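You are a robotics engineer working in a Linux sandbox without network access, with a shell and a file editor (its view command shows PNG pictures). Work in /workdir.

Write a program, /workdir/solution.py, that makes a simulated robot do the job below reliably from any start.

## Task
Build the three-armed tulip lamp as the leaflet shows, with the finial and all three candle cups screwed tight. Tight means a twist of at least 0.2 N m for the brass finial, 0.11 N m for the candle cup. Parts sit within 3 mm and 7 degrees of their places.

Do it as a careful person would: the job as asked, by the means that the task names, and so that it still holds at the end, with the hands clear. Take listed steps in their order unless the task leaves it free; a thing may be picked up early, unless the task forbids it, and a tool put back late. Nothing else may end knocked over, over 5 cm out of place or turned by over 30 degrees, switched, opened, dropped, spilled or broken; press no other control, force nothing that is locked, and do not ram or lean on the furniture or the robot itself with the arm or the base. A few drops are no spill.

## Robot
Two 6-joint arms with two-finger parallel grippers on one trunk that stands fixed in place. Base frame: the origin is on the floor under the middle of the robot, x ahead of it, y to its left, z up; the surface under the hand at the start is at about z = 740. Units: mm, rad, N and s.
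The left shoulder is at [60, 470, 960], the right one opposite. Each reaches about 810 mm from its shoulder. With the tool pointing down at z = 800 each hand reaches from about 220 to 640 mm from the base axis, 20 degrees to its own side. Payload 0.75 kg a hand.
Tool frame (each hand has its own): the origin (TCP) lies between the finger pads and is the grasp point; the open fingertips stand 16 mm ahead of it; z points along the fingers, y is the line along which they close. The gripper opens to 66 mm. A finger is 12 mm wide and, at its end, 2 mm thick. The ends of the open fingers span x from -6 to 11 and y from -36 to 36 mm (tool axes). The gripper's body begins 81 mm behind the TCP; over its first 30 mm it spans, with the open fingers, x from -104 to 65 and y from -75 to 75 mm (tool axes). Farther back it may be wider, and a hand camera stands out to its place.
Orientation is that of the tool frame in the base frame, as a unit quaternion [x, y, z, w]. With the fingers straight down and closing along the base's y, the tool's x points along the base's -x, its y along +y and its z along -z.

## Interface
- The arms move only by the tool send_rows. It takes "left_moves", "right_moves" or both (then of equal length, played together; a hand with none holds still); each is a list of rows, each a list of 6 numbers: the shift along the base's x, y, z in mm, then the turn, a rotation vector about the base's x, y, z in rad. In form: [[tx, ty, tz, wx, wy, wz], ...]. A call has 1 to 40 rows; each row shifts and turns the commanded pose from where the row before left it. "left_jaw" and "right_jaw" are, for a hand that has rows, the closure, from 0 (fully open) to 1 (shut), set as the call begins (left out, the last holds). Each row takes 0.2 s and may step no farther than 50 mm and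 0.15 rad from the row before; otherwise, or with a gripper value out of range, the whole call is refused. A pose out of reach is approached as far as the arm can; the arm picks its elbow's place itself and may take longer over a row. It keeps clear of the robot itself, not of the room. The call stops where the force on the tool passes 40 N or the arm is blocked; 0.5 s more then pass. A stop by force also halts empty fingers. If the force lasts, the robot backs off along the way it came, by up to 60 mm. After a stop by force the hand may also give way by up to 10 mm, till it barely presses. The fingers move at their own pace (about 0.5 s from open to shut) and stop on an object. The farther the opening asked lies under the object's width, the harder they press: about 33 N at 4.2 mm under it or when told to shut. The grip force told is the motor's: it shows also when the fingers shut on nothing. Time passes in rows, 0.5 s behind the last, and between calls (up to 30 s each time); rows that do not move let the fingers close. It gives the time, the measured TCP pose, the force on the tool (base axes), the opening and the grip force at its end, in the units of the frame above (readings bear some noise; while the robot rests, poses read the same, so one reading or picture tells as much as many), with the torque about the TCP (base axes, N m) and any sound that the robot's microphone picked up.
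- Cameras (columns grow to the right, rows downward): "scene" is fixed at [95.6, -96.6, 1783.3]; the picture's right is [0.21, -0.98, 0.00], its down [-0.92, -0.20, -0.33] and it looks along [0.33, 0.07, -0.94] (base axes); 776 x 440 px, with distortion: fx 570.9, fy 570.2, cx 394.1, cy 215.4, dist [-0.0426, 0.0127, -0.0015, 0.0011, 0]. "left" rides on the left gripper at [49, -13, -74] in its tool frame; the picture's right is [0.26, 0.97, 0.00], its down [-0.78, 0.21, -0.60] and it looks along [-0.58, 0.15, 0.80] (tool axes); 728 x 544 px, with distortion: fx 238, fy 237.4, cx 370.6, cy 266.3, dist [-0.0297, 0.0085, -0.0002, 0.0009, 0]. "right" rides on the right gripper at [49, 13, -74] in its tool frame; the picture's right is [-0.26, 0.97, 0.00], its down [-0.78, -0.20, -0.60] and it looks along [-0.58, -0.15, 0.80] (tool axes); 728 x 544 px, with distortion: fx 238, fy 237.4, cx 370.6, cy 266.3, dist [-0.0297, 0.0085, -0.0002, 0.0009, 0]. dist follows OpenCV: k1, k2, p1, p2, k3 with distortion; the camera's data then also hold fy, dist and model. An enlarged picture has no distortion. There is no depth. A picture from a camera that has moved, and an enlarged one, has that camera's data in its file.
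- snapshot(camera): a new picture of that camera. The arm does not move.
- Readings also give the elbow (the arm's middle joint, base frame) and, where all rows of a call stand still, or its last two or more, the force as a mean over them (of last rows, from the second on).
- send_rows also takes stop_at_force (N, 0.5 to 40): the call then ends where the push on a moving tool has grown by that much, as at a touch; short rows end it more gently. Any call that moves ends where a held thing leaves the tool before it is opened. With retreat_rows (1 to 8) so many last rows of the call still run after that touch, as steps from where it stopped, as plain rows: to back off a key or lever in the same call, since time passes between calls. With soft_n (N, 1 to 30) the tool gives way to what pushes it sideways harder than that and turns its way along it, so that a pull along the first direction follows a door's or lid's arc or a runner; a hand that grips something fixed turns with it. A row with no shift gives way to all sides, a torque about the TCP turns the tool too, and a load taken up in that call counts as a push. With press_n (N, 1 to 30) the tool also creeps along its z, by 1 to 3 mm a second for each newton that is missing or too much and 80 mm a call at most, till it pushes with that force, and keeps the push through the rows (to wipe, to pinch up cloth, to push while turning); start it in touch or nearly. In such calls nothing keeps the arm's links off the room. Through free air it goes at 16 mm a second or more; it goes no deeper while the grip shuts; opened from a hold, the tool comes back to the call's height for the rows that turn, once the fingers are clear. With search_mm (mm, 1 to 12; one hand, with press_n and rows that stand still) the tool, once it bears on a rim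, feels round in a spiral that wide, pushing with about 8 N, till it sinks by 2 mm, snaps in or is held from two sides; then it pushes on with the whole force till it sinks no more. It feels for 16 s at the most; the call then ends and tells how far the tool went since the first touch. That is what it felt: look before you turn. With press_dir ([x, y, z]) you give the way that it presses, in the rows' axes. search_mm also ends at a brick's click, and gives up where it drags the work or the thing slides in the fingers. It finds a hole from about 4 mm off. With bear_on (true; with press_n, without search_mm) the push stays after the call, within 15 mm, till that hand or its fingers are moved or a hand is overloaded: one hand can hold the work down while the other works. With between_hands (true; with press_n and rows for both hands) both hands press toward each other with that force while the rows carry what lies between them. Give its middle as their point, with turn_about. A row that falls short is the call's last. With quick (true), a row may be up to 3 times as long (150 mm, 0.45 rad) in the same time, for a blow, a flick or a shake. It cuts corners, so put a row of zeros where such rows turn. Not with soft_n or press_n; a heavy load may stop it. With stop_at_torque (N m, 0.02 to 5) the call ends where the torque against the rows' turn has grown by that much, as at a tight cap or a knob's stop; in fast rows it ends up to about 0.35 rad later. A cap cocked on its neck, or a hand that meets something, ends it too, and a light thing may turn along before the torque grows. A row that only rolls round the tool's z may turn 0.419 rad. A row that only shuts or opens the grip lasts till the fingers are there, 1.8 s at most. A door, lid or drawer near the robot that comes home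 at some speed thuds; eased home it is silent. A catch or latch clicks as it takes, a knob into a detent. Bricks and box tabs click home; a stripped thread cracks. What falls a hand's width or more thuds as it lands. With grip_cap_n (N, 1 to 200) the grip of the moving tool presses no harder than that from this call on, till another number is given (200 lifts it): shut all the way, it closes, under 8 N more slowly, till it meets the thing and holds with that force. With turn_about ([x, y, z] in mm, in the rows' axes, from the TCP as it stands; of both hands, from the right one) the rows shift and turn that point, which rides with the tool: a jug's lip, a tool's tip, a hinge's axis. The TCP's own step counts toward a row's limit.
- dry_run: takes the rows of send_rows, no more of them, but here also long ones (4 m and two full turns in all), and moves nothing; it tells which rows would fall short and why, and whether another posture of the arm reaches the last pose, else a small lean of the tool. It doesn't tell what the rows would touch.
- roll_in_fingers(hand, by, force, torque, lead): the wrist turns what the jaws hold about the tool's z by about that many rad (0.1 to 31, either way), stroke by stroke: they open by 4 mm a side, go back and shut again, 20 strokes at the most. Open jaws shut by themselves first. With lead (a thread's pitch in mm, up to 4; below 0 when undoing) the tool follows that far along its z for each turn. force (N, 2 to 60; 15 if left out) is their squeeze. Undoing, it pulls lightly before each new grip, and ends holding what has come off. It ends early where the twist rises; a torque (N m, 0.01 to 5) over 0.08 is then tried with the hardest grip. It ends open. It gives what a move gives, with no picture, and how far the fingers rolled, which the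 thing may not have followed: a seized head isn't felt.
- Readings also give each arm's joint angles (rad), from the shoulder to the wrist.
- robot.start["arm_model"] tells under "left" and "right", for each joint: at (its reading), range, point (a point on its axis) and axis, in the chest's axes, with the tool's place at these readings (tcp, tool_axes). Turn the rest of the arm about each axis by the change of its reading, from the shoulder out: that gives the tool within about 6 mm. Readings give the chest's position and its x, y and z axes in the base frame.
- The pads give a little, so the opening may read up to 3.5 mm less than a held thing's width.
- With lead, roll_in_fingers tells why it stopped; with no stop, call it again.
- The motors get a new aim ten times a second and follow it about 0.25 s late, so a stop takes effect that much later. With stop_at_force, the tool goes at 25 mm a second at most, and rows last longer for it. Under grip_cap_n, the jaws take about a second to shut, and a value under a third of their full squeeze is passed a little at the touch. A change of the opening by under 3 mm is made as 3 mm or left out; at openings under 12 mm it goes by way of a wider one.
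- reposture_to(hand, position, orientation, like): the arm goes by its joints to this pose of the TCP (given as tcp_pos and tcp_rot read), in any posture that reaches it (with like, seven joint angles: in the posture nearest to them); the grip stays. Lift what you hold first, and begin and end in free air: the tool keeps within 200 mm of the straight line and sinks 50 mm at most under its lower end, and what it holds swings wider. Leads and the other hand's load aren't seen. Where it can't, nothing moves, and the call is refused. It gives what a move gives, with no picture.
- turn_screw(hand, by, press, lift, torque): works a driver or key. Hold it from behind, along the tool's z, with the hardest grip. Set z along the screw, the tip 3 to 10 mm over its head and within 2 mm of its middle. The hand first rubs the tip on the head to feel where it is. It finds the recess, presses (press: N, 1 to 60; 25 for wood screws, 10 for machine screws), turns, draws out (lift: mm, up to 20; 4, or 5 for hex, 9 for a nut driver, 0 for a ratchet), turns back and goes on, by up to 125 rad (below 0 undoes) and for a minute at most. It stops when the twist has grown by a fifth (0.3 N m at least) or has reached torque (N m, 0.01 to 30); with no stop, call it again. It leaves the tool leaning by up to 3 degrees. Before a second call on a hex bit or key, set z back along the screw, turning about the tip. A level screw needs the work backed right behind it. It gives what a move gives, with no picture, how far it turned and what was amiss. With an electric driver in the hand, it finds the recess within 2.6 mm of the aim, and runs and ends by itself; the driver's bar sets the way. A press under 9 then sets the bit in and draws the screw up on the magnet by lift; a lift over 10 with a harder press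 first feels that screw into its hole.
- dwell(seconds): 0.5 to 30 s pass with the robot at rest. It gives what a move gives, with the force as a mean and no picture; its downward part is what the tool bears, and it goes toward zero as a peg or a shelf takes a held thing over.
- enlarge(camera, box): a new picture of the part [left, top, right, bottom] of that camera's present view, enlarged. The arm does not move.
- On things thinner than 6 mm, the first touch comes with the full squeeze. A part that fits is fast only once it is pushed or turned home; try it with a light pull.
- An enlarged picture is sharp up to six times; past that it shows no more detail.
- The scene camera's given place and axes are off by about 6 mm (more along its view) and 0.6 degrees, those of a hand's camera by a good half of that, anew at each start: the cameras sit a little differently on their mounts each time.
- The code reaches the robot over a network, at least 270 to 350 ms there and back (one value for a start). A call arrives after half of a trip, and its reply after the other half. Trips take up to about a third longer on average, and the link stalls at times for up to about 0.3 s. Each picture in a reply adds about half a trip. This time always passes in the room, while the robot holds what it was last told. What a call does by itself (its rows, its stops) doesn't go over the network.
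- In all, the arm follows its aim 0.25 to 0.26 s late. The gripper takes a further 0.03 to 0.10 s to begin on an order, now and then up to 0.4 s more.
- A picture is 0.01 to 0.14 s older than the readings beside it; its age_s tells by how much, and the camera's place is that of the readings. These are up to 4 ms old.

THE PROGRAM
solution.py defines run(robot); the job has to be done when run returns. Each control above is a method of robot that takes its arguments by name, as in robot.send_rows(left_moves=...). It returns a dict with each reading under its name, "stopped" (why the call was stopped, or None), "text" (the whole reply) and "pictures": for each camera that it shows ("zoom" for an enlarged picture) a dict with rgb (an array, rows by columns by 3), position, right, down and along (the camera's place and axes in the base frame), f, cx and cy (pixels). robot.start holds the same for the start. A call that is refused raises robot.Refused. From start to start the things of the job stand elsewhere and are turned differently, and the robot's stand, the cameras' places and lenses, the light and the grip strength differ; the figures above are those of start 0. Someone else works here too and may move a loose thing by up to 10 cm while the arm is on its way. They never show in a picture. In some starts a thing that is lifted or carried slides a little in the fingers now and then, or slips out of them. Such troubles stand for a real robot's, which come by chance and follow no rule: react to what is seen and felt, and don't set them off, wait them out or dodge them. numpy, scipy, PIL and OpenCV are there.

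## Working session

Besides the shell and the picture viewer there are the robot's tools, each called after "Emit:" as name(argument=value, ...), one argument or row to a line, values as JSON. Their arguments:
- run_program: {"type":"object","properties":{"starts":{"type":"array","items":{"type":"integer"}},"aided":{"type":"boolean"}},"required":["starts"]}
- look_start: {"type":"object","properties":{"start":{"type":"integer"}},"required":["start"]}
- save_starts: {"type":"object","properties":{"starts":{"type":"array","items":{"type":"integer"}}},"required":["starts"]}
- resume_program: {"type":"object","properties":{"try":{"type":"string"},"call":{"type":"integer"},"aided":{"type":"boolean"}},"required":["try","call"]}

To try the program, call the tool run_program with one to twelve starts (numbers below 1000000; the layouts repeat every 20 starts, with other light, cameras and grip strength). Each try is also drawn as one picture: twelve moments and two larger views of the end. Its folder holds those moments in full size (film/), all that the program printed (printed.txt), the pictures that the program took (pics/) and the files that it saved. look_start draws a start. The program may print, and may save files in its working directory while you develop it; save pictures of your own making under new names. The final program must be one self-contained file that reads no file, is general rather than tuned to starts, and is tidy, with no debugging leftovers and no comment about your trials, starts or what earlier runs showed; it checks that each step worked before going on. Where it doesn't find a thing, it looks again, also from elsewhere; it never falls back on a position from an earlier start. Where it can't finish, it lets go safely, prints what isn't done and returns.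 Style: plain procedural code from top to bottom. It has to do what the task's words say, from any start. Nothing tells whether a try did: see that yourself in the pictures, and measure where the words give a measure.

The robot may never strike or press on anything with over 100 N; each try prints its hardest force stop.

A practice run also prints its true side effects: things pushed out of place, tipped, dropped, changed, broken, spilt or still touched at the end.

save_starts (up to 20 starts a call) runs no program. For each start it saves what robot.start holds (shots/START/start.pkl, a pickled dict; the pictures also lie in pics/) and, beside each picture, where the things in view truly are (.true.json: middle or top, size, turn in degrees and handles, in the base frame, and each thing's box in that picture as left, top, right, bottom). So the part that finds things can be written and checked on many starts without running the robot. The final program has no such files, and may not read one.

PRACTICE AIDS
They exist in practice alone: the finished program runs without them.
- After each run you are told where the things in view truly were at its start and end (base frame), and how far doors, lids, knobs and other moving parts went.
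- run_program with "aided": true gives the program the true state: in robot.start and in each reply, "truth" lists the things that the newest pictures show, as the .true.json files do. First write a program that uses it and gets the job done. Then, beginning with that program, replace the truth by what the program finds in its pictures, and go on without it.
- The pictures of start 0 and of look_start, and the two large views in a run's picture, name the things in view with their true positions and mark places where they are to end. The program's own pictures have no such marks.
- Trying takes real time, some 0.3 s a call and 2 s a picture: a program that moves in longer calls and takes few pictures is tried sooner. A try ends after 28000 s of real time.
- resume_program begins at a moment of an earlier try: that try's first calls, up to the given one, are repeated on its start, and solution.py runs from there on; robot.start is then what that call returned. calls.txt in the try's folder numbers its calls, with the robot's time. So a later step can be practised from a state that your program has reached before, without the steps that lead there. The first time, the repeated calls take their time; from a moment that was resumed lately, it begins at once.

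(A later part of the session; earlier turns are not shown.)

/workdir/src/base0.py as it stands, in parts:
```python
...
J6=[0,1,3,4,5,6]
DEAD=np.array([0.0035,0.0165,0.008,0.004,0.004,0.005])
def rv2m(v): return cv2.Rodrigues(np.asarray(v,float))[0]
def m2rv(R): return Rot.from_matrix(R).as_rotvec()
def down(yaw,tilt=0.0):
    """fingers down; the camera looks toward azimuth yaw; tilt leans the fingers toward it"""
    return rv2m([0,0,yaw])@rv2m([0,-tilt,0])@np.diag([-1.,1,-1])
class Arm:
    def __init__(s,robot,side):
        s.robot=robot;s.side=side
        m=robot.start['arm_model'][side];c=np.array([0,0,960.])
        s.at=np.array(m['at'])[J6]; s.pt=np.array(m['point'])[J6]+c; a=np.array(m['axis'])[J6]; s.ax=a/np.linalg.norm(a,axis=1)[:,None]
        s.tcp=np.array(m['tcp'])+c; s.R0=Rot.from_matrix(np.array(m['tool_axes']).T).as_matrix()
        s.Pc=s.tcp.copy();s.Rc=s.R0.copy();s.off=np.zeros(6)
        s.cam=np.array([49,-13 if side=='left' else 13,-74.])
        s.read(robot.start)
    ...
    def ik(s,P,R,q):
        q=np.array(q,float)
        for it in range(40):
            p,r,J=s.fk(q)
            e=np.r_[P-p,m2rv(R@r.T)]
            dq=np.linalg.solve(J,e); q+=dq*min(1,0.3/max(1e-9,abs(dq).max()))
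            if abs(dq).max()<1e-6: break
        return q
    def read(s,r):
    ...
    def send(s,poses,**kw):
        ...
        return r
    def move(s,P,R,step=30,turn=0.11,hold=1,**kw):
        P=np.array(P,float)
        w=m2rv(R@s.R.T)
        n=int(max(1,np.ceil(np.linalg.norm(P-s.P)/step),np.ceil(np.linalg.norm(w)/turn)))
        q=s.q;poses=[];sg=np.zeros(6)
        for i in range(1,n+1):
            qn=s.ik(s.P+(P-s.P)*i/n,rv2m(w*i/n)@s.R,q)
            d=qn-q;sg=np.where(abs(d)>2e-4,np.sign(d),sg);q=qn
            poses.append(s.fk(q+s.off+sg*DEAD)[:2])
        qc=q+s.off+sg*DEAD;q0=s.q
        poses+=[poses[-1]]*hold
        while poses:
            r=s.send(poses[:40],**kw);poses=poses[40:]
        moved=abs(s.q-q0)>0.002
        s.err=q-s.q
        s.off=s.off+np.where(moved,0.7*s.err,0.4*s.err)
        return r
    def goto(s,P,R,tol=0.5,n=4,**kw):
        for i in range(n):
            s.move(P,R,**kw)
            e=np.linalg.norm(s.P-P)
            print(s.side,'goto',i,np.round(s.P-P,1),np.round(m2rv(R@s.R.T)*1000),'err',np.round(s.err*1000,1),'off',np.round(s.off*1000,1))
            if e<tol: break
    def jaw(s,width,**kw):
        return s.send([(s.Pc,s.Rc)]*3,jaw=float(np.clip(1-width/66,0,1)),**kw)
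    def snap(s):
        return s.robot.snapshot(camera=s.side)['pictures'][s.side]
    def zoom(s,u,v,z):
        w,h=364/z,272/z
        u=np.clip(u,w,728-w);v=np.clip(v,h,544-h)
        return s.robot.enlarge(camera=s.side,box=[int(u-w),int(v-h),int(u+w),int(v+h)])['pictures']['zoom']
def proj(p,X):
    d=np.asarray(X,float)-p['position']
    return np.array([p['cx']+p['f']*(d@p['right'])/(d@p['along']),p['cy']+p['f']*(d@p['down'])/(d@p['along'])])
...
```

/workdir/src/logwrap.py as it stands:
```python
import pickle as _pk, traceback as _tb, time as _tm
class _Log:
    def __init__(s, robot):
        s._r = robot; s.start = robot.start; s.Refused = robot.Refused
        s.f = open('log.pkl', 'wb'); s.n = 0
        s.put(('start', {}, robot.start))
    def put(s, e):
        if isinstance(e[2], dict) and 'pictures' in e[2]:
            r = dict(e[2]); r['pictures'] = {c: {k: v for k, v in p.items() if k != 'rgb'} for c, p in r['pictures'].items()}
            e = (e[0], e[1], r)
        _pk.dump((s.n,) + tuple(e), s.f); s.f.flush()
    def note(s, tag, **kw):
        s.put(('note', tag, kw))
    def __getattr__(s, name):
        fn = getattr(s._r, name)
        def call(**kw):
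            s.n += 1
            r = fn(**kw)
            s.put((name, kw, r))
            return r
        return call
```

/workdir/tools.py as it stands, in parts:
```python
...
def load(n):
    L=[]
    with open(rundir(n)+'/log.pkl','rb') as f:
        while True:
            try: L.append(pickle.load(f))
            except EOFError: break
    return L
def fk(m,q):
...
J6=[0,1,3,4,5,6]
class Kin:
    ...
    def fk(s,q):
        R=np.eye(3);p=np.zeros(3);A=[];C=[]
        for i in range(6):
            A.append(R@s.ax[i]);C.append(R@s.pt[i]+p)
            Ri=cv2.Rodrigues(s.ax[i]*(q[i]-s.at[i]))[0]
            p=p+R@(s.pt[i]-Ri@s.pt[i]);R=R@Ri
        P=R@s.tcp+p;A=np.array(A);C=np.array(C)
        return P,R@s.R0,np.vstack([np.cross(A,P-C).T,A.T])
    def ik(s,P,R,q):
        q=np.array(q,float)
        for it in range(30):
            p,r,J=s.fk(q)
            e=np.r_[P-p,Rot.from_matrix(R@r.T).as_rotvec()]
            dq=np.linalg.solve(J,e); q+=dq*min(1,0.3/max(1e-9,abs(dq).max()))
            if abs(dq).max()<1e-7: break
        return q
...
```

```bash
cd /workdir; for r in runs/006* runs/007*; do cat $r/printed.txt; done
```

```text
[ 400. -300.  920.] q [0.47 0.16 1.84 0.   1.15 0.46] v [-54.  15.  55.   1. -72. -55.] e [-2.9  1.1  2.5 -2.9 -9.7 -1.7] -> [-1.2  1.3  0.2 -3.7 -5.  -1.7]
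[ 375. -343.  920.] q [0.39 0.06 1.99 0.01 1.11 0.39] v [-42. -59.  78.  -0. -18. -42.] e [ -4.1 -13.1   6.9  -5.  -10.8  -3.9] -> [-2.8 -9.1  1.3 -5.1 -9.2 -2.3]
[ 320. -295.  914.] q [ 0.59 -0.01  2.1  -0.    1.07  0.97] v [ 55. -13.  22.   0.  -9. 149.] e [  2.6 -10.6   9.5   3.7 -12.7  -1.1] -> [ -0.2  -9.8   7.6   4.  -12.3  -4.1]
[ 294. -123.  976.] q [ 0.95 -0.02  1.93  0.07  0.84 -0.15] v [  14.   13.  -26.   25.  -11. -113.] e [  6.3  14.5 -10.5 -16.  -11.7   7.5] -> [  5.6  13.9  -7.1 -20.5 -12.6  16. ]
[317. -61. 910.] q [ 1.    0.49  1.37  0.02  1.3  -0.73] v [ 12.  77. -95. -21.  73. -73.] e [ 12.3   8.3  -6.1 -24.1 -12.3  10.4] -> [ 12.3   4.8  -1.1 -23.9 -13.9  12.7]
[ 274. -282.  988.] q [ 0.72 -0.2   2.03  0.01  1.32 -0.1 ] v [-56. -83.  52.   0.  31.  59.] e [  1.2 -13.9  17.1 -14.3 -11.5  19.2] -> [  5.3  -9.3  11.1 -14.2 -12.2  19. ]
[ 418. -427.  913.] q [0.12 0.09 1.95 0.   1.09 0.75] v [-38.  40. -30.   0. -10.  81.] e [ -0.3  25.  -22.3   0.4   2.3   5. ] -> [ -0.7  22.2 -17.6   0.5   1.8   4.8]
[ 406. -230.  945.] q [ 0.42  0.16  1.81  0.44  1.07 -1.37] v [  15.   20.  -30.   16.   23. -106.] e [ 16.3   7.7  -3.1 -10.1 -30.3   5.7] -> [ 15.7   4.6   0.4 -12.5 -30.9   8.9]
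[271. -81. 969.] q [ 0.98  0.11  1.83  0.26  0.9  -0.6 ] v [ 80.  13. -29. -44.  -7. 125.] e [ 16.9  -7.6 -15.7 -32.2 -16.6  31.9] -> [ 15.5  -7.3 -13.8 -32.7 -14.9  29.5]
[ 400. -300.  920.] q [0.46 0.14 1.86 0.01 1.13 0.45] v [-47.  27. -24. -10.  29.  68.] e [  2.   28.9 -22.3  -9.5   7.1  11.1] -> [  4.9  25.1 -18.2  -8.6   3.9  10.4]
[ 375. -343.  920.] q [0.38 0.05 2.   0.01 1.1  0.38] v [-42. -59.  78.  -0. -18. -42.] e [ 0.8 -7.   2.8 -8.1 -8.8  5.6] -> [ 1.9 -4.7 -1.5 -8.8 -7.4  7.4]
[ 511. -520.  957.] q [-0.11  0.33  1.45  0.01  1.35  0.37] v [ -46.   59. -106.    0.   47.   15.] e [  0.5  24.5 -25.1  -8.3   5.6  11.6] -> [  1.2  22.  -19.9  -8.8   4.7  11.9]
[ 530. -282.  994.] q [ 0.42  0.27  1.51 -0.14  1.01  0.38] v [ 55.  12. -21. -27. -29.  -0.] e [  9.4  -2.8 -20.8 -15.4   0.2  11.3] -> [  8.3  -3.4 -17.4 -13.6   0.4  10. ]
[ 470. -408.  940.] q [0.15 0.25 1.66 0.01 1.23 0.21] v [-60.   9.  23.  15.  47. -33.] e [-1.5 -2.5 -7.  -9.6  9.9  4.3] -> [  0.2  -2.3  -7.5 -10.4   5.2   5.1]
[ 236. -226.  966.] q [ 0.95 -0.14  2.05 -0.01  1.24  0.84] v [99. -4. -5.  0.  9. 80.] e [-0.2 -0.7  2.2  5.6 -7.9 -5. ] -> [ -0.4  -0.4   2.1   5.4 -11.1  -5. ]
[ 272. -251.  989.] q [ 1.04 -0.27  2.15 -0.4   1.13  1.26] v [  24.  -25.   27. -111.  -21.  120.] e [ -5.5  -2.4   9.4   0.2 -18.8   6.7] -> [ -5.5   0.8   7.7   1.1 -18.6   2. ]
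[ 333. -423.  951.] q [-0.04 -0.41  2.39  0.38  0.92 -1.  ] v [-134.   52.  -23.   89.   42. -285.] e [ 10.6  28.4  -4.3 -14.5 -33.3   7.8] -> [ 13.5  26.6  -2.9 -16.4 -35.6  13.3]
[ 406. -550.  928.] q [-0.23  0.05  1.94  0.    1.14  0.81] v [-17.  38. -44.  -4.  34.  96.] e [ -2.   29.8 -17.5   0.4  -0.2   5.1] -> [ -1.7  28.4 -14.9   2.1  -2.1   1.3]
[ 400. -300.  920.] q [0.45 0.13 1.86 0.01 1.14 0.46] v [ 68.  34. -43.  -0.  10. -48.] e [  9.1  30.5 -16.5  -6.4  -6.2  -0.5] -> [  6.3  25.4 -11.7  -6.9  -8.5   1.2]
[ 375. -343.  920.] q [0.39 0.05 2.   0.01 1.11 0.38] v [-42. -59.  78.  -0. -18. -42.] e [ -2.   -6.9   1.5  -6.5 -13.9  -0.5] -> [  0.7  -5.7  -1.3  -6.7 -12.4   1.9]
[ 341. -312.  970.] q [ 0.68 -0.24  2.19 -0.33  0.94  0.93] v [  90.  -60.   38. -117.  -17.  171.] e [  2.   -6.8  11.2 -10.  -15.   10.8] -> [ -1.3  -5.8  10.2  -4.6 -15.4   7.5]
[ 317. -415.  967.] q [-0.07 -0.41  2.34  0.42  1.09 -1.31] v [ -69.   21.  -15.   31.   61. -188.] e [  8.8  19.8   0.7  -9.3 -33.1   1.2] -> [ 13.8  16.1   2.7 -13.4 -37.   12.5]
[ 560. -306.  955.] q [ 0.34  0.33  1.52 -0.07  0.9   0.2 ] v [  24.   98. -144.  -60.   53.  150.] e [  5.5  23.3 -27.2 -16.1   7.7  18.5] -> [  5.   19.5 -22.3 -15.4   7.   12.1]
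STOPPED stopped in row 14 (right hand): the force on the tool passed its limit at 40 N (the readings are from after the stop) (hand on the other arm); the commanded pose is now the measured one
[301.  -4. 951.] q [ 1.01  0.6   1.04  0.    1.51 -0.48] v [  49.   69. -119.    6.   80.  -54.] e [ 88.   26.2 -49.5  -1.7  11.  -37.3] -> [ 87.9  27.6 -55.3  -2.3  12.9 -46.8]
[ 424. -318.  981.] q [ 0.31  0.23  1.55 -0.02  1.39  0.21] v [-71.  -7.   1.   0.   6.  44.] e [ 83.3 -83.6 107.5  20.4 -49.6 -41.7] -> [ 85.1 -83.4 108.8  20.7 -49.8 -41.9]
[ 458. -137.  920.] q [ 0.52  0.41  1.5   0.29  0.92 -0.63] v [  16.   43.  -33.   48.  -35. -119.] e [ 97.2  -9.   44.  -23.1 -52.5 -45.2] -> [ 95.6 -10.6  47.2 -25.  -51.3 -44.2]
[347. -24. 911.] q [ 0.9   0.63  1.1   0.01  1.4  -0.68] v [  60.   71. -122.  -31.  111.  -27.] e [ 93.9  46.  -49.8 -10.9  18.5 -47.4] -> [ 88.8  41.4 -40.2  -3.3  11.8 -45.9]
[ 400. -300.  920.] q [ 0.38  0.24  1.73 -0.03  1.2   0.51] v [-47. -17.  22.   0.  -5.  68.] e [ 86.7 -70.3 107.8  26.6 -60.2 -47.5] -> [ 87.4 -70.3 107.2  26.3 -61.  -50.6]
[ 375. -343.  920.] q [ 0.29  0.11  1.89 -0.03  1.16  0.43] v [-42. -59.  78.  -0. -18. -42.] e [ 91.2 -68.1 111.3  26.1 -63.  -47.3] -> [ 93.4 -65.3 106.4  24.5 -60.6 -46.4]
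[ 200. -232.  998.] q [ 0.59 -0.39  2.19  0.41  1.22 -1.21] v [ 33.  -7.  -7.  21.  14. -87.] e [210.6 -13.7  41.8 -34.1 -98.1  49.8] -> [207.5 -11.1  39.9 -35.1 -97.7  49.3]
[ 310. -185.  931.] q [ 0.73  0.11  1.83  0.01  1.18 -0.59] v [   4.  115. -104.  -65.   44.  103.] e [119.9  34.5  -4.9  -6.1 -10.9 -12.1] -> [119.3  28.4   0.5  -2.6 -12.5 -14.7]
[ 456. -441.  950.] q [-0.17  0.14  1.79  0.41  1.05 -1.14] v [-86.  33. -38.  53.  11. -57.] e [ 69.1 -79.8 142.3   0.7 -74.9 -91.8] -> [ 74.1 -81.3 145.4  -4.3 -76.3 -83.8]
[ 503. -580.  965.] q [-0.14  0.35  1.44 -0.39  1.19  1.29] v [ -7.  34. -52. -15.  57. 103.] e [  46.6 -106.6  191.1   -0.9  -75.7  -43.5] -> [  47.  -108.9  194.8   -0.6  -79.4  -44.2]
[ 507. -597.  956.] q [-0.45  0.37  1.44  0.38  1.14 -1.02] v [ -15.   26.  -35.   26.   55. -133.] e [  35.1 -108.2  197.5    1.7  -80.7 -137.7] -> [  35.4 -109.9  200.2    1.   -83.4 -135.7]
[ 540. -571.  916.] q [-0.25  0.64  1.06 -0.02  1.44  0.4 ] v [ 12.  41. -55. -13.  54. 124.] e [  41.3 -123.6  249.4   17.3 -123.5  -86.2] -> [  40.5 -124.7  251.5   17.8 -123.5  -92.5]
[ 260. -119.  933.] q [ 0.95  0.16  1.75 -0.02  1.23  0.55] v [ 66.  39. -59.   0.  20.   8.] e [100.7  63.1 -36.   22.5 -24.  -39. ] -> [ 98.   61.7 -32.8  22.4 -25.8 -40. ]
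[ 400. -300.  920.] q [ 0.37  0.18  1.77 -0.03  1.19  0.51] v [-75.  16. -15.  -0.  -0.  -8.] e [ 88.6 -16.8  65.4  26.7 -52.  -45.6] -> [ 89.8 -19.5  67.7  26.6 -51.9 -45.9]
[ 375. -343.  920.] q [ 0.29  0.11  1.91 -0.03  1.15  0.43] v [-42. -59.  78.  -0. -18. -42.] e [ 93.9 -60.1  93.2  26.5 -54.3 -47.1] -> [ 95.4 -58.5  90.2  26.5 -53.7 -45.9]
[ 400. -300.  920.] q [0.46 0.18 1.84 0.01 1.14 0.45] v [-51.   1.  56.   1. -58. -51.] e [  4.3 -14.9  -1.   -6.3  -3.6  10.7] -> [  6.1 -14.2  -3.8  -6.4  -1.3  10.7]
[ 375. -343.  920.] q [0.38 0.06 1.99 0.01 1.1  0.37] v [-42. -59.  78.  -0. -18. -42.] e [  3.1 -14.    6.3  -8.8  -8.6  10.5] -> [  4.  -10.9   2.8  -8.6  -7.4  10.9]
[ 320. -295.  914.] q [ 0.59 -0.02  2.11 -0.    1.06  0.96] v [ 55. -13.  22.   0.  -9. 149.] e [-1.4 -4.  -2.5  2.4 -2.5  1.7] -> [-4.  -1.8 -5.1  2.6 -2.1 -1.7]
[ 294. -123.  976.] q [ 0.94 -0.02  1.93  0.08  0.84 -0.16] v [  14.   13.  -25.   25.  -11. -113.] e [ 13.2  16.   -9.3 -26.1 -12.6  24.5] -> [ 11.9  13.8  -5.9 -25.7 -13.3  24.5]
[317. -61. 910.] q [ 1.    0.48  1.37  0.02  1.29 -0.72] v [ 12.  77. -95. -21.  73. -73.] e [ 10.6  15.3 -11.5 -22.9 -10.6   9. ] -> [  9.4   8.8  -2.2 -21.9 -19.5   9. ]
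[ 274. -282.  988.] q [ 0.72 -0.2   2.03  0.02  1.32 -0.09] v [-56. -83.  52.   0.  31.  59.] e [ -2.6  -9.6  18.6 -16.  -17.3   9.1] -> [ -1.9  -6.4  15.5 -15.5 -19.1   7.4]
[ 418. -427.  913.] q [ 0.12  0.09  1.95 -0.    1.1   0.74] v [-38.  40. -30.   0. -10.  81.] e [ -4.4  27.5 -18.2   0.8  -9.1   8.7] -> [ -2.5  25.6 -15.1   0.2  -8.7   8.6]
[ 406. -230.  945.] q [ 0.42  0.15  1.8   0.43  1.08 -1.35] v [  15.   20.  -30.   16.   23. -106.] e [ 13.2  10.3   4.1  -6.  -37.9  -5.3] -> [ 13.1   5.8   9.1 -10.8 -43.7   1.4]
[271. -81. 969.] q [ 0.98  0.1   1.82  0.25  0.9  -0.59] v [ 80.  13. -29. -44.  -7. 125.] e [ 14.9  -5.   -8.8 -30.5 -24.1  23.5] -> [ 13.1  -4.7  -6.7 -27.7 -23.7  21.6]
[ 400. -300.  920.] q [0.46 0.14 1.86 0.01 1.14 0.45] v [-47.  27. -24. -10.  29.  68.] e [  1.2  26.9 -18.5  -9.5  -2.7  11.9] -> [  2.1  25.8 -16.7  -9.2  -3.3   7.1]
[ 375. -343.  920.] q [0.38 0.05 2.   0.01 1.11 0.38] v [-42. -59.  78.  -0. -18. -42.] e [  3.1  -6.    3.9 -10.  -11.8   3.3] -> [  4.4  -3.8   0.4 -10.4 -11.6   5.1]
[ 511. -520.  957.] q [-0.12  0.33  1.45  0.01  1.36  0.36] v [ -46.   59. -106.    0.   47.   15.] e [  4.4  21.7 -17.9  -9.5   2.1  13.8] -> [  5.7  19.4 -13.3 -10.5   0.7  13.6]
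[ 530. -282.  994.] q [ 0.42  0.27  1.5  -0.13  1.02  0.38] v [ 55.  12. -21. -27. -29.  -0.] e [ 10.    1.   -8.3 -16.8 -10.   13.8] -> [  8.9   0.3  -5.7 -15.1 -10.1  13.9]
[ 470. -408.  940.] q [0.15 0.26 1.65 0.01 1.24 0.21] v [-60.   9.  23.  15.  47. -33.] e [  2.6 -12.3   2.2  -5.4   2.9   7.2] -> [  3.4 -11.6  -0.2  -6.4   1.    8.6]
[ 236. -226.  966.] q [ 0.94 -0.14  2.04 -0.    1.24  0.83] v [99. -4. -5.  0.  9. 80.] e [ 8.9 -0.7  4.3  2.4 -9.5  1.7] -> [ 5.2  0.9  2.4  2.6 -9.3 -0.2]
[ 272. -251.  989.] q [ 1.03 -0.27  2.15 -0.4   1.12  1.26] v [  24.  -25.   27. -111.  -21.  120.] e [ -1.4  -2.4  11.    0.9 -13.2   6.2] -> [ -4.4  -1.9  10.    4.6 -13.3   2.8]
[ 333. -423.  951.] q [-0.05 -0.4   2.38  0.39  0.92 -1.02] v [-134.   52.  -23.   89.   42. -285.] e [ 19.6  26.   -0.6 -21.9 -39.9  24. ] -> [ 27.1  22.6   3.  -27.1 -43.4  31.2]
[ 406. -550.  928.] q [-0.22  0.05  1.94  0.    1.14  0.82] v [-17.  38. -44.  -4.  34.  96.] e [ -5.9  29.9 -14.5  -0.   -3.7  -2.9] -> [-5.5 26.3 -9.9  2.6 -7.1 -5.1]
[ 400. -300.  920.] q [0.46 0.14 1.85 0.01 1.14 0.46] v [ 68.  34. -43.  -0.  10. -48.] e [  7.1  23.9 -12.9  -6.1  -6.   -0.4] -> [  2.9  22.5 -11.3  -4.5  -5.7  -0.8]
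[ 375. -343.  920.] q [0.39 0.05 1.99 0.   1.11 0.39] v [-42. -59.  78.  -0. -18. -42.] e [ -6.2  -8.9   9.2  -4.2 -17.7  -4.6] -> [ -3.2  -6.2   4.6  -4.7 -15.9  -2.4]
[ 341. -312.  970.] q [ 0.68 -0.25  2.19 -0.33  0.95  0.93] v [  90.  -60.   38. -117.  -17.  171.] e [ -0.5  -0.4  14.4 -13.3 -23.6  10.7] -> [ -4.1   1.7  13.1  -7.9 -24.    7.3]
[ 317. -415.  967.] q [-0.07 -0.41  2.33  0.43  1.1  -1.32] v [ -69.   21.  -15.   31.   61. -188.] e [ 14.6  15.8   6.6 -11.7 -41.8   9.6] -> [ 17.4  15.6   8.1 -13.9 -43.6  13.5]
[ 560. -306.  955.] q [ 0.33  0.33  1.52 -0.06  0.89  0.19] v [  24.   98. -144.  -60.   53.  150.] e [  8.7  24.7 -32.5 -23.8  12.6  24.9] -> [  7.2  21.1 -25.8 -21.9  10.   22.1]
[301.  -4. 951.] q [ 1.08  0.63  0.99  0.02  1.53 -0.52] v [  49.   69. -119.    6.   80.  -54.] e [ 10.5   1.3   6.4 -20.6 -17.9   7.7] -> [  9.8  -2.   13.3 -20.2 -22.1   9.1]
[ 424. -318.  981.] q [0.4  0.17 1.65 0.02 1.34 0.16] v [-71.  -7.   1.   0.   6.  44.] e [ -3.1 -21.8   4.2 -15.   -1.2  10.9] -> [ -1.2 -20.    1.9 -15.3  -1.1  10.1]
[ 458. -137.  920.] q [ 0.61  0.39  1.55  0.28  0.89 -0.68] v [  16.   42.  -33.   48.  -35. -119.] e [  7.8   5.2   0.2 -18.2 -27.5  12.4] -> [  7.    3.6   3.  -19.7 -26.5  16. ]
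[347. -24. 911.] q [ 0.99  0.67  1.04  0.02  1.43 -0.74] v [  60.   71. -122.  -31.  111.  -27.] e [ 10.7  -1.4   8.1 -21.3 -16.6  10.8] -> [  9.6  -4.3  14.3 -19.3 -20.7  10.1]
[ 400. -300.  920.] q [0.47 0.18 1.83 0.01 1.15 0.45] v [-47. -17.  22.   0.  -5.  68.] e [ -2.5 -17.8   5.8  -5.   -9.3  12.1] -> [  1.  -16.1   2.4  -4.6  -5.4   9.8]
[ 375. -343.  920.] q [0.39 0.06 2.   0.01 1.11 0.38] v [-42. -59.  78.  -0. -18. -42.] e [ -3.1 -12.1   5.2  -6.2 -10.6   3.4] -> [-1.  -7.6 -0.7 -6.1 -8.7  5.4]
[ 200. -232.  998.] q [ 0.78 -0.38  2.23  0.4   1.15 -1.17] v [ 33.  -7.  -7.  21.  14. -87.] e [ 22.4 -18.7   4.7 -18.7 -31.   11.1] -> [ 13.9 -18.7   8.5 -15.4 -32.8   9.1]
[ 310. -185.  931.] q [ 0.85  0.13  1.84  0.02  1.18 -0.62] v [   4.  115. -104.  -65.   44.  103.] e [  5.8  20.6 -11.7 -23.9 -13.9  20.5] -> [  4.9  16.2  -7.7 -20.7 -14.1  19.6]
[ 456. -441.  950.] q [-0.1   0.04  1.94  0.43  1.01 -1.25] v [-86.  33. -38.  53.  11. -57.] e [  7.9  15.3  -8.8 -13.1 -28.9  16.3] -> [ 11.   12.2  -6.6 -17.3 -29.4  20. ]
[ 503. -580.  965.] q [-0.09  0.21  1.65 -0.39  1.11  1.23] v [ -7.  34. -52. -15.  57. 103.] e [ -3.   27.6 -26.4  -0.8   5.2  15.2] -> [ -2.9  25.9 -24.6   0.9   4.7  11.6]
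[ 507. -597.  956.] q [-0.43  0.24  1.64  0.4   1.09 -1.17] v [ -15.   26.  -35.   26.   55. -133.] e [ 10.3  12.4  -6.  -16.6 -30.    7.4] -> [ 11.9  10.5  -2.5 -19.1 -36.1  16.6]
[ 540. -571.  916.] q [-0.22  0.49  1.34  0.01  1.31  0.29] v [ 12.  41. -55. -13.  54. 124.] e [  9.1  27.7 -31.8  -9.9   6.8  17.1] -> [  8.4  24.5 -29.2  -9.7   5.8  14.8]
[ 260. -119.  933.] q [1.05 0.19 1.74 0.01 1.21 0.51] v [ 66.  39. -59.   0.  20.   8.] e [  1.3  33.9 -22.7  -6.9  -4.7   5.9] -> [ -0.4  31.9 -18.9  -7.2  -6.4   4.6]
[ 400. -300.  920.] q [0.47 0.14 1.87 0.01 1.14 0.46] v [-75.  16. -15.  -0.  -0.  -8.] e [ -4.6  27.3 -30.   -6.8  -0.9   6.4] -> [ -2.6  26.8 -29.1  -6.9  -1.3   6.4]
[ 375. -343.  920.] q [0.38 0.04 2.01 0.01 1.11 0.37] v [-42. -59.  78.  -0. -18. -42.] e [  1.2   4.2  -9.9  -8.7 -10.4  10.6] -> [  3.2   7.3 -14.2  -8.7  -8.8  10.6]cat: 'runs/007*/printed.txt': No such file or directory
```

```bash
cd /workdir; cat >> tools.py <<'E'
def rundir(n):
    if isinstance(n,str): return '/workdir/runs/'+n
    if isinstance(n,tuple): return glob.glob('/workdir/runs/%03d_*start%d'%n)[0]
    return sorted(glob.glob('/workdir/runs/%03d_*'%n))[0]
E
python3 - <<'E'
from tools import *
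from scipy.optimize import least_squares
for run,N in (((6,22),99),((6,1),44)):
  L=load(run)
  K=Kin(L[0][3]['arm_model']['right'])
  def build(x):
    P=K.tcp+x[:3];R=K.R0@Rot.from_rotvec(x[3:6]).as_matrix();q=K.at;out=[];qc=K.at;e=np.zeros(6)
    for n,name,kw,r in L[1:N]:
        for row in kw.get('right_moves',[]):
            P=P+row[:3];R=Rot.from_rotvec(row[3:]).as_matrix()@R
            qn=K.ik(P,R,qc) ; e=np.clip(e+qn-qc,-x[6:12],x[6:12]); qc=qn
        q=np.array(r['right_joint angles'])[J6]
        if n%2==0:
            p,Rr,J=K.fk(q)
            g=x[12]*J[2]/300+x[13]*np.cross(Rr[:,0],[0,0,1])@J[3:]*np.array([0,0,0,1,0,0])+x[14]*np.cross(Rr[:,0],[0,0,1])@J[3:]*np.array([0,0,0,0,1,0])
            g=J[2]/300*np.r_[0,x[12],x[15],x[16],x[17],0]+np.cross(Rr[:,0],[0,0,1])@J[3:]*np.array([0,0,0,x[13],x[14],0])
            out.append(qc-q-e-g)
    return np.array(out)*1000
  x0=np.r_[np.zeros(6),0.003,0.016,0.008,0.004,0.004,0.005,np.zeros(6)]
  s=least_squares(lambda x:build(x).ravel(),x0,x_scale=np.r_[[1]*3,[0.003]*15],diff_step=None,max_nfev=6)
  print(s.x[:3],s.x[3:]*1000);print(build(s.x).std(0))
E
```

```text
[-1.609  0.108  9.136] [-15.376 -14.986  -2.345   2.063  17.356   6.894   0.817   2.084   1.536  14.509   1.303  -1.498   3.72   11.564  10.439]
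[3.565 5.141 6.208 2.474 4.75  4.405]
[-0.807 -0.249  9.24 ] [-12.669 -17.643  -0.927   3.11   17.186   7.787   2.136   2.388   4.41   15.443  -2.644  -0.134   5.765   9.867   4.073]
[2.583 4.26  3.486 2.336 3.474 3.083]
```

```bash
cd /workdir; cat > src/exp4.py <<'E'
import re
def run(robot):
    A=Arm(robot,'right');B=Arm(robot,'left')
    d=np.radians
    B.move([330,330,1000],down(0))
    A.move([330,-330,950],down(0))
    def test(A,P,R):
        P=np.array(P,float)
        up=np.r_[P[:2],930]
        rows=[list(map(float,np.r_[up-A.Pc,m2rv(R@A.Rc.T)])),list(map(float,np.r_[P-up,0,0,0]))]
        t=robot.dry_run(**{A.side+'_moves':rows})['text']
        seen.add(re.sub(r'[\d.]+','#',t))
        m=re.findall(r'short by ([\d.]+) mm and ([\d.]+)',t)
        return '%4.0f'%float(m[-1][0]) if m else '   .'
    seen=set()
    yaws=[-120,-90,-60,-30,0,30,60,90,120,150,180]
    print('yaw',yaws)
    for y in (-250,-400,-480):
        for x in (195,210,225,240,255):
            print(x,y,''.join(test(A,[x,y,760],down(d(a))) for a in yaws))
    for x in (195,210,225):
        print('L',x,165,''.join(test(B,[x,165,795],down(d(-a))) for a in yaws))
    for s in seen: print(s)
E
cat src/logwrap.py src/base0.py src/exp4.py > solution.py
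```

```text
(no output)
```

Emit:
run_program(
  starts=[17],
)

```text
start 17: the program ran to its end; ended at 64 s after 200 calls; force stops 0; side effects: none; picture: runs/007_start17/film.png
truly, at the start (base frame, mm): lamp foot middle [429.0, -45.0, 806.0], turned -74.0 degrees; turquoise bead middle [403.0, -214.0, 754.0], turned -62.0 degrees; lamp hub middle [331.0, -361.0, 756.0], turned -89.0 degrees; lamp arm middle [260.0, 165.0, 782.0], turned -90.0 degrees; drip pan middle [468.0, 101.0, 746.0], turned -81.0 degrees; short candle middle [530.0, 240.0, 780.0], turned -90.0 degrees; tulip shade middle [525.0, -215.0, 790.0], turned -109.0 degrees; lamp arm middle [315.0, 165.0, 782.0], turned -90.0 degrees; drip pan middle [469.0, 183.0, 746.0], turned -94.0 degrees; short candle middle [530.0, 180.0, 780.0], turned -90.0 degrees; tulip shade middle [493.0, -345.0, 790.0], turned -95.0 degrees; lamp arm middle [370.0, 165.0, 782.0], turned -90.0 degrees; drip pan middle [492.0, 317.0, 746.0], turned -55.0 degrees; short candle middle [530.0, 120.0, 780.0], turned -90.0 degrees; tulip shade middle [583.0, -354.0, 790.0], turned -78.0 degrees; brass finial middle [228.0, -395.0, 764.0], turned -70.0 degrees
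truly, at the end (base frame, mm): lamp foot middle [429.0, -45.0, 806.0], turned -74.0 degrees; turquoise bead middle [403.0, -214.0, 754.0], turned -62.0 degrees; lamp hub middle [331.0, -361.0, 756.0], turned -89.0 degrees; lamp arm middle [260.0, 165.0, 782.0], turned -90.0 degrees; drip pan middle [468.0, 101.0, 746.0], turned -81.0 degrees; short candle middle [530.0, 240.0, 780.0], turned -90.0 degrees; tulip shade middle [525.0, -215.0, 790.0], turned -109.0 degrees; lamp arm middle [315.0, 165.0, 782.0], turned -90.0 degrees; drip pan middle [469.0, 183.0, 746.0], turned -94.0 degrees; short candle middle [530.0, 180.0, 780.0], turned -90.0 degrees; tulip shade middle [493.0, -345.0, 790.0], turned -95.0 degrees; lamp arm middle [370.0, 165.0, 782.0], turned -90.0 degrees; drip pan middle [492.0, 317.0, 746.0], turned -55.0 degrees; short candle middle [530.0, 120.0, 780.0], turned -90.0 degrees; tulip shade middle [583.0, -354.0, 790.0], turned -78.0 degrees; brass finial middle [228.0, -395.0, 764.0], turned -70.0 degrees

L 195 165   18  51  52  52   6  51  51  49  48  49   .
L 210 165   14  49  51  28   .  26  51  49  38  20   .
L 225 165   10  18  21   .   .   .  20  16  10   .   .
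right hand would fall short: row #, # (row #: joint # at its end (# is at the shoulder); short by # mm and # rad; another posture of the arm reaches the last pose)
every row is in reach
left hand would fall short: row # (row #: the arm would meet the robot's body; short by # mm and # rad; no clear posture reaches the last pose from here)
left hand would fall short: row #, # (row #: joint # at its end (# is at the shoulder); short by # mm and # rad; no clear posture reaches the last pose from here; it does with the tool turned by [-#, #, #] rad about the base axes)
right hand would fall short: row # (row #: the arm would meet the robot's body; short by # mm and # rad; no clear posture reaches the last pose from here; it does with the tool turned by [#, #, #] rad about the base axes)
right hand would fall short: row #, # (row #: joint # at its end (# is at the shoulder); short by # mm and # rad; no clear posture reaches the last pose from here)
right hand would fall short: row #, # (row #: joint # at its end (# is at the shoulder); short by # mm and # rad; no clear posture reaches the last pose from here; it does with the tool turned by [-#, #, #] rad about the base axes)
left hand would fall short: row # (row #: the arm would meet the robot's body; short by # mm and # rad; no clear posture reaches the last pose from here; it does with the tool turned by [#, #, #] rad about the base axes)
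right hand would fall short: row # (row #: the arm would meet the robot's body; short by # mm and # rad; no clear posture reaches the last pose from here; it does with the tool turned by [-#, #, #] rad about the base axes)
right hand would fall short: row # (row #: joint # at its end (# is at the shoulder); short by # mm and # rad; no clear posture reaches the last pose from here)
right hand would fall short: row # (row #: the arm would meet the robot's body; short by # mm and # rad; no clear posture reaches the last pose from here)
left hand would fall short: row #, # (row #: joint # at its end (# is at the shoulder); short by # mm and # rad; no clear posture reaches the last pose from here)
left hand would fall short: row # (row #: the arm would meet the robot's body; short by # mm and # rad; no clear posture reaches the last pose from here; it does with the tool turned by [-#, #, #] rad about the base axes)
```

```bash
cd /workdir; head -19 runs/007_start17/printed.txt; python3 - <<'E'
from tools import *
import pickle
d=pickle.load(open('shots/17/start.pkl','rb'))
p=d['pictures']['scene']
im=p['rgb'][...,::-1].copy()
Rm=np.array([p['right'],p['down'],p['along']])
Km=np.array([[p['f'],0,p['cx']],[0,p['fy'],p['cy']],[0,0,1]])
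# top view at z=755
xs=np.arange(720,100,-0.8);ys=np.arange(450,-700,-0.8)
X=np.stack(np.broadcast_arrays(xs[:,None],ys[None,:],755.),-1).reshape(-1,3)
uv=cv2.projectPoints((X-p['position'])@Rm.T,np.zeros(3),np.zeros(3),Km,p['dist'])[0].reshape(len(xs),len(ys),2).astype(np.float32)
o=cv2.remap(im,uv[...,0],uv[...,1],cv2.INTER_CUBIC)
for x in range(200,701,100):
    r=int((720-x)/.8);cv2.line(o,(0,r),(2000,r),(255,255,255));cv2.putText(o,str(x),(0,r),0,.5,(0,255,255))
for y in range(-600,401,100):
    c=int((450-y)/.8);cv2.line(o,(c,0),(c,2000),(255,255,255));cv2.putText(o,str(y),(c,15),0,.5,(0,255,255))
cv2.imwrite('v/a.png',o)
E
```

```text
yaw [-120, -90, -60, -30, 0, 30, 60, 90, 120, 150, 180]
195 -250    5  84  87  88  39  86  86  84  84  84  48
210 -250   75  84  86  65   .  62  86  84  75  57  43
225 -250   49  55  57  30   .  28  56  53  47  28  39
240 -250   16   .  28   .   .   .  25   .   .   .  35
255 -250    .   .   .   .   .   .   .   .   .   .  31
195 -400   84 117 121 114  58  86  86 119 117 107  28
210 -400   76  93  94  86   .  62  86  90  84  78  24
225 -400   49  57  60  30   .  28  56  56  49  28  20
240 -400   16  16  28   .   .   .  25   .   .   .  17
255 -400    .   .   .   .   .   .   .   .   .   .  14
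195 -480  125 145 147 126  77 115 138 146 141 111 149
210 -480   99 114 116  88  62  83 104 113 107  81 149
225 -480   68  79  87  30  38  43  78  76  76  57   2
240 -480   16  52  46   .   .   .  25  41  27  46   2
255 -480    .   .   .   .   .   .   .   .   .  30   1
L 195 165   18  51  52  52   6  51  51  49  48  49   .
L 210 165   14  49  51  28   .  26  51  49  38  20   .
L 225 165   10  18  21   .   .   .  20  16  10   .   .
```

View /workdir/v/a.png

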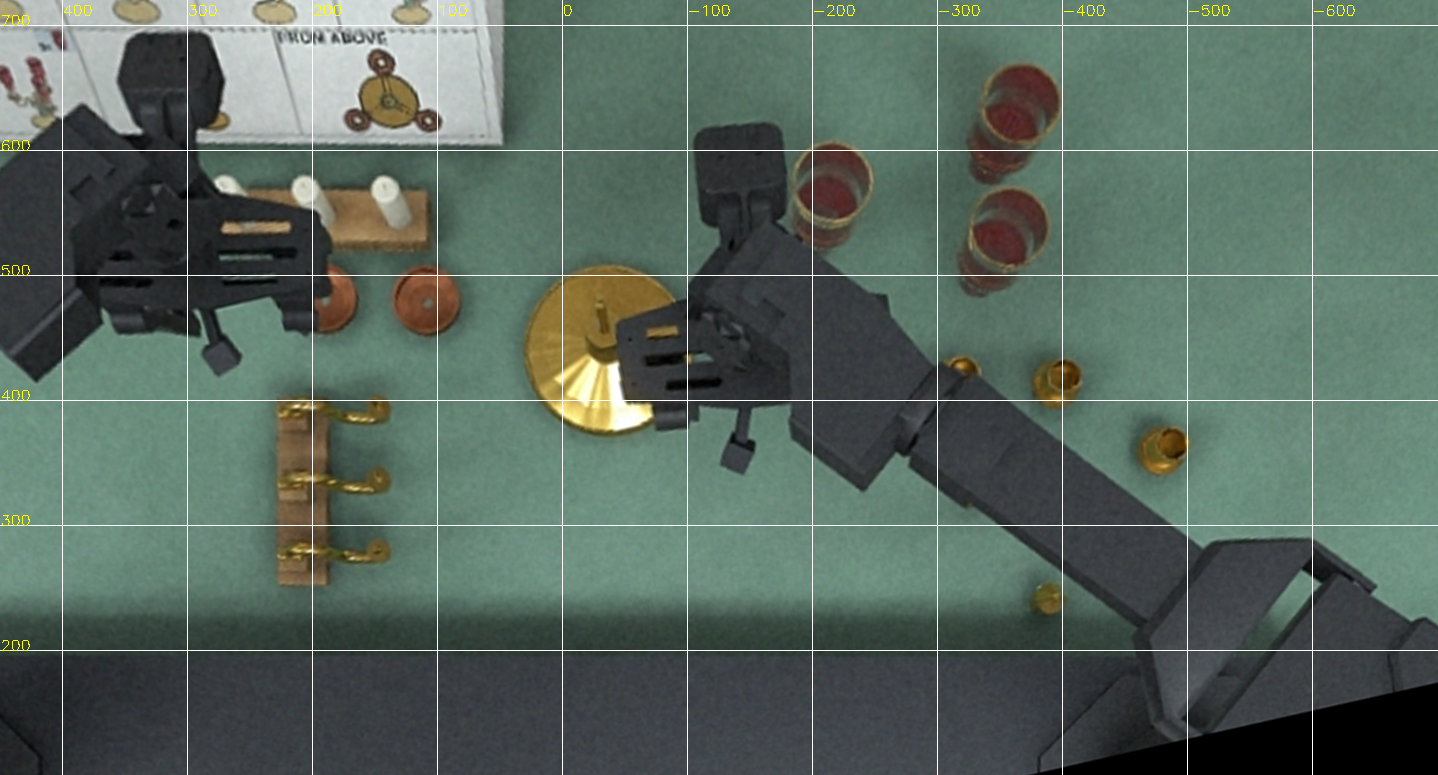

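```bash
cd /workdir; python3 - <<'E'
s=open('src/base0.py').read()
a=s.index('    def move(');b=s.index('    def jaw(')
s=s[:a]+'''    def move(s,P,R,step=30,turn=0.11,hold=1,**kw):
        P=np.array(P,float)
        w=m2rv(R@s.R.T)
        n=int(max(1,np.ceil(np.linalg.norm(P-s.P)/step),np.ceil(np.linalg.norm(w)/turn)))
        q=s.q;poses=[];e=s.e.copy()
        s.Pc,s.Rc=s.fk(q+e)[:2]
        for i in range(1,n+1):
            qn=s.ik(s.P+(P-s.P)*i/n,rv2m(w*i/n)@s.R,q)
            d=qn-q;e=np.where(abs(d)>3e-4,np.sign(d)*DEAD,e);q=qn
            poses.append(s.fk(q+e)[:2])
        q0=s.q
        poses+=[poses[-1]]*hold
        while poses:
            r=s.send(poses[:40],**kw);poses=poses[40:]
        s.err=q-s.q
        s.e=np.clip(e+s.err,-DEAD,DEAD)
        s.e=np.where(abs(s.q-q0)>0.004,e,s.e)
        if r['stopped'] or any('out of reach' in k for k in r):
            s.e=np.zeros(6);print('short',P,s.P)
        return r
    def goto(s,P,R,tol=0.5,n=4,**kw):
        out=[]
        for i in range(n):
            s.move(P,R,**kw)
            e=np.linalg.norm(s.P-P);out.append(round(float(e),1))
            if e<tol: break
        print(s.side,'goto',out,np.round(m2rv(R@s.R.T)*1000))
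'''+s[b:]
s=s.replace("s.off=np.zeros(6)","s.e=np.zeros(6)").replace("DEAD=np.array([0.0035,0.0165,0.008,0.004,0.004,0.005])","DEAD=np.array([0.003,0.0165,0.0075,0.003,0.003,0.004])")
s=s.replace("dq=np.linalg.solve(J,e);","W=np.r_[1,1,1,200,200,200.];Jw=J*W[:,None];dq=np.linalg.solve(Jw.T@Jw+4*np.eye(6),Jw.T@(W*e));")
open('src/base0.py','w').write(s)
E
cat > src/exp5.py <<'E'
def blob(p,X,rad):
    im=cv2.GaussianBlur(p['rgb'],(0,0),1).astype(float)
    r,g,b=im[...,0],im[...,1],im[...,2]
    m=((r>g*0.99)&(r>b*1.25)&(r>40))|((b>r*1.7)&(g>50))|(im.min(2)>150)
    u=proj(p,X);px=rad*p['f']/np.linalg.norm(np.array(X)-p['position'])
    n,lab,st,cen=cv2.connectedComponentsWithStats(m.astype(np.uint8))
    k=[i for i in range(1,n) if st[i,4]>px*px]
    i=min(k,key=lambda i:np.linalg.norm(cen[i]-u))
    c=cen[i]
    d=p['along']+p['right']*(c[0]-p['cx'])/p['f']+p['down']*(c[1]-p['cy'])/p['f']
    Y=p['position']+d*(X[2]-p['position'][2])/d[2]
    print('blob shift',np.round(Y-X,1))
    return Y
def run(robot):
    robot=_Log(robot)
    L=Arm(robot,'left');R=Arm(robot,'right')
    d=np.radians
    L.move([330,330,1000],down(0))
    def job(name,A,B,X,zg,yaw=0,rad=12,fix=True,look=0,z=4,under=True):
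        sg=1 if A is R else -1
        X=np.array(X,float)
        Rt=down(d(yaw))
        A.move([A.P[0],A.P[1],max(A.P[2],960)],A.R)
        A.move([X[0],X[1],960],Rt)
        A.goto([X[0],X[1],zg+45],Rt,n=2)
        p=A.snap()
        if fix: X=blob(p,X,rad)
        A.goto([X[0],X[1],zg+30],Rt,n=2)
        A.goto([X[0],X[1],zg],Rt,n=2,step=10)
        A.zoom(370,266,2)
        A.jaw(0);A.jaw(0);print(name,'width',A.width,A.r[A.side+'_grip_force'])
        A.zoom(370,266,2)
        G=A.P.copy()
        A.move(G+[0,0,40],Rt,step=8)
        A.move([G[0],G[1],1000],Rt)
        H=np.array([330,-sg*95,980.]);Rh=down(d(-sg*90))
        A.goto(H,Rh,n=1)
        print(name,'call',robot.n)
        A.zoom(370,266,2)
        Ro=down(d(-sg*90),d(40))
        C=H+[0,sg*215,look]
        B.goto(C-Ro@(B.cam*[1,0,1]),Ro,n=1)
        p=B.snap();u=proj(p,H+[0,0,look]);B.zoom(u[0],u[1],z)
        if name in ('hub','arm'):
            A.goto(H,down(0),n=1);B.zoom(u[0],u[1],z);A.goto(H,Rh,n=1)
        if under:
            Ru=rv2m([sg*d(45),0,0])@down(0)
            A.goto(H,down(0),n=1)
            A.goto(H,Ru,n=1)
            u=proj(p,H+Ru@[0,0,-look]);B.zoom(u[0],u[1],z)
            A.goto(H,down(0),n=1)
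        B.move([330,sg*330,1000],down(0))
        A.move([G[0],G[1],1000],Rt)
        A.goto(G+[0,0,35],Rt,n=3)
        A.goto(G+[0,0,1],Rt,n=1,step=6)
        A.jaw(66)
        A.move(G+[0,0,100],Rt)
        A.move([G[0],G[1],1000],Rt)
        if name in ('foot',): A.move([330,-sg*330,1000],down(0))
    job('finial',R,L,[228,-395,764],775,look=-10,z=6)
    job('hub',R,L,[331,-361,756],781,look=-20,z=6)
    job('bead',R,L,[403,-214,754],764,look=-10,z=6)
    job('cup',R,L,[358,-478,758],776,look=-12,z=6)
    job('shade',R,L,[493,-345,795],835,look=-45,z=3.5)
    job('foot',R,L,[429,-45,850],850,fix=False,look=-45,z=2.8,under=False)
    job('pan',L,R,[492,317,746],759,look=-12,z=6)
    job('candle',L,R,[530,240,795],808,look=-25,z=4,fix=False)
    job('arm',L,R,[260,180,790],795,yaw=-90,look=-12,z=4,fix=False)
E
cat src/logwrap.py src/base0.py src/exp5.py > solution.py
```

```text
(no output)
```

Emit:
run_program(
  starts=[17],
)

```text
start 17: the program ran to its end; ended at 542 s after 301 calls; force stops 2, the hardest at 40 N; side effects: none; picture: runs/008_start17/film.png
truly, at the start (base frame, mm): lamp foot middle [429.0, -45.0, 806.0], turned -74.0 degrees; turquoise bead middle [403.0, -214.0, 754.0], turned -62.0 degrees; lamp hub middle [331.0, -361.0, 756.0], turned -89.0 degrees; lamp arm middle [260.0, 165.0, 782.0], turned -90.0 degrees; drip pan middle [468.0, 101.0, 746.0], turned -81.0 degrees; short candle middle [530.0, 240.0, 780.0], turned -90.0 degrees; tulip shade middle [525.0, -215.0, 790.0], turned -109.0 degrees; lamp arm middle [315.0, 165.0, 782.0], turned -90.0 degrees; drip pan middle [469.0, 183.0, 746.0], turned -94.0 degrees; short candle middle [530.0, 180.0, 780.0], turned -90.0 degrees; tulip shade middle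 [493.0, -345.0, 790.0], turned -95.0 degrees; lamp arm middle [370.0, 165.0, 782.0], turned -90.0 degrees; drip pan middle [492.0, 317.0, 746.0], turned -55.0 degrees; short candle middle [530.0, 120.0, 780.0], turned -90.0 degrees; tulip shade middle [583.0, -354.0, 790.0], turned -78.0 degrees; brass finial middle [228.0, -395.0, 764.0], turned -70.0 degrees
truly, at the end (base frame, mm): lamp foot middle [421.0, -49.0, 806.0], turned -67.0 degrees; turquoise bead middle [404.0, -212.0, 754.0], turned -63.0 degrees; lamp hub middle [331.0, -360.0, 756.0], turned -88.0 degrees; lamp arm middle [260.0, 163.0, 788.0], turned -90.0 degrees; drip pan middle [468.0, 101.0, 746.0], turned -81.0 degrees; short candle middle [501.0, 277.0, 750.0], turned 90.0 degrees; tulip shade middle [525.0, -215.0, 790.0], turned -109.0 degrees; lamp arm middle [315.0, 165.0, 782.0], turned -90.0 degrees; drip pan middle [469.0, 183.0, 746.0], turned -94.0 degrees; short candle middle [530.0, 180.0, 780.0], turned -90.0 degrees; tulip shade middle [493.0, -345.0, 790.0], turned -95.0 degrees; lamp arm middle [370.0, 165.0, 782.0], turned -90.0 degrees; drip pan middle [492.0, 314.0, 746.0], turned -54.0 degrees; short candle middle [530.0, 120.0, 780.0], turned -90.0 degrees; tulip shade middle [583.0, -353.0, 790.0], turned -79.0 degrees; brass finial middle [228.0, -394.0, 764.0], turned -70.0 degrees
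 -24.   6.]
right goto [2.6] [ 10. -40.   2.]
right goto [2.1] [-7. -3.  3.]
right goto [0.5] [ 0.  0. -6.]
right goto [3.4, 1.0, 2.3] [-6.  2. -2.]
right goto [2.8] [ 4.  0. -4.]
right goto [9.5, 2.0] [-6.  4.  2.]
right goto [6.9, 7.3] [-6.  8. -2.]
right goto [6.3, 1.1] [ 2. -2. -4.]
foot width 7.6 32.4
short [ 428.8  -44.5 1000. ] [430.4 -42.5 960.5]
STOPPED stopped in row 3 (right hand): the force on the tool passed its limit at 40 N (the readings are from after the stop); the commanded pose is now the measured one
short [330. -95. 980.] [422.9 -44.5 906.3]
right goto [128.9] [   14.  -135. -1491.]
foot call 185
left goto [9.2] [-11. -19.   5.]
short [ 428.8  -44.5 1000. ] [427.5 -48.4 944.6]
STOPPED stopped in row 2 (right hand): the force on the tool passed its limit at 40 N (the readings are from after the stop); the commanded pose is now the measured one
short [428.8 -44.5 883.3] [426.8 -51.9 886.9]
right goto [8.5, 40.1, 22.7] [  2. -16.  -6.]
right goto [2.0] [ -2. -10. -10.]
left goto [4.8, 1.0] [ 0.  6. 12.]
blob shift [-3.6 -2.   0. ]
left goto [1.8, 1.3] [ 0. -2.  2.]
left goto [0.7, 0.9] [-4. -2.  0.]
pan width 52.4 32.8
left goto [4.3] [-57.   0.  -1.]
pan call 215
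right goto [7.5] [  5. -26.  -3.]
left goto [3.7] [-12. -44.   0.]
left goto [8.0] [-12. -12.  -2.]
left goto [1.3] [-2.  4. 10.]
left goto [7.2, 1.3, 3.6] [-2.  2.  2.]
left goto [1.8] [ 6.  2. -6.]
left goto [2.7, 0.7] [-4. -4.  2.]
left goto [0.9, 1.2] [ 6. -2.  0.]
left goto [3.4, 2.3] [2. 0. 6.]
candle width 18.9 32.7
left goto [0.8] [-48.  -6.   3.]
candle call 248
right goto [6.0] [  4. -24.  -4.]
left goto [1.5] [ -2. -44.  -4.]
left goto [2.1] [-1. -5. -7.]
left goto [1.1] [2. 4. 8.]
left goto [6.3, 2.0, 3.0] [2. 4. 0.]
left goto [17.9] [18. 26. -2.]
left goto [2.6, 1.8] [ 3.  0. -1.]
left goto [1.0, 0.9] [-1.  1.  0.]
left goto [2.7, 2.8] [ 6. -3.  7.]
arm width 7.1 33.0
short [330.  95. 980.] [316.6 112.7 981.6]
left goto [22.3] [ -42.  -27. -715.]
arm call 281
right goto [7.7] [  9. -23. -10.]
short [330.  95. 980.] [316.8 111.6 982.1]
left goto [21.3] [  -60.    13. -2284.]
short [330.  95. 980.] [316.  111.  981.6]
left goto [21.3] [ -45.  -25. -708.]
short [330.  95. 980.] [315.1 110.2 981.6]
left goto [21.3] [  -58.    25. -2276.]
short [330.  95. 980.] [313.9 108.1 981.3]
left goto [20.8] [ -457.  -856. -2145.]
short [330.  95. 980.] [313.5 107.6 981. ]
left goto [20.8] [  -48.    30. -2265.]
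left goto [4.5, 0.9, 1.5] [ 6. -6.  6.]
left goto [7.6] [-0.  6. 11.]
```

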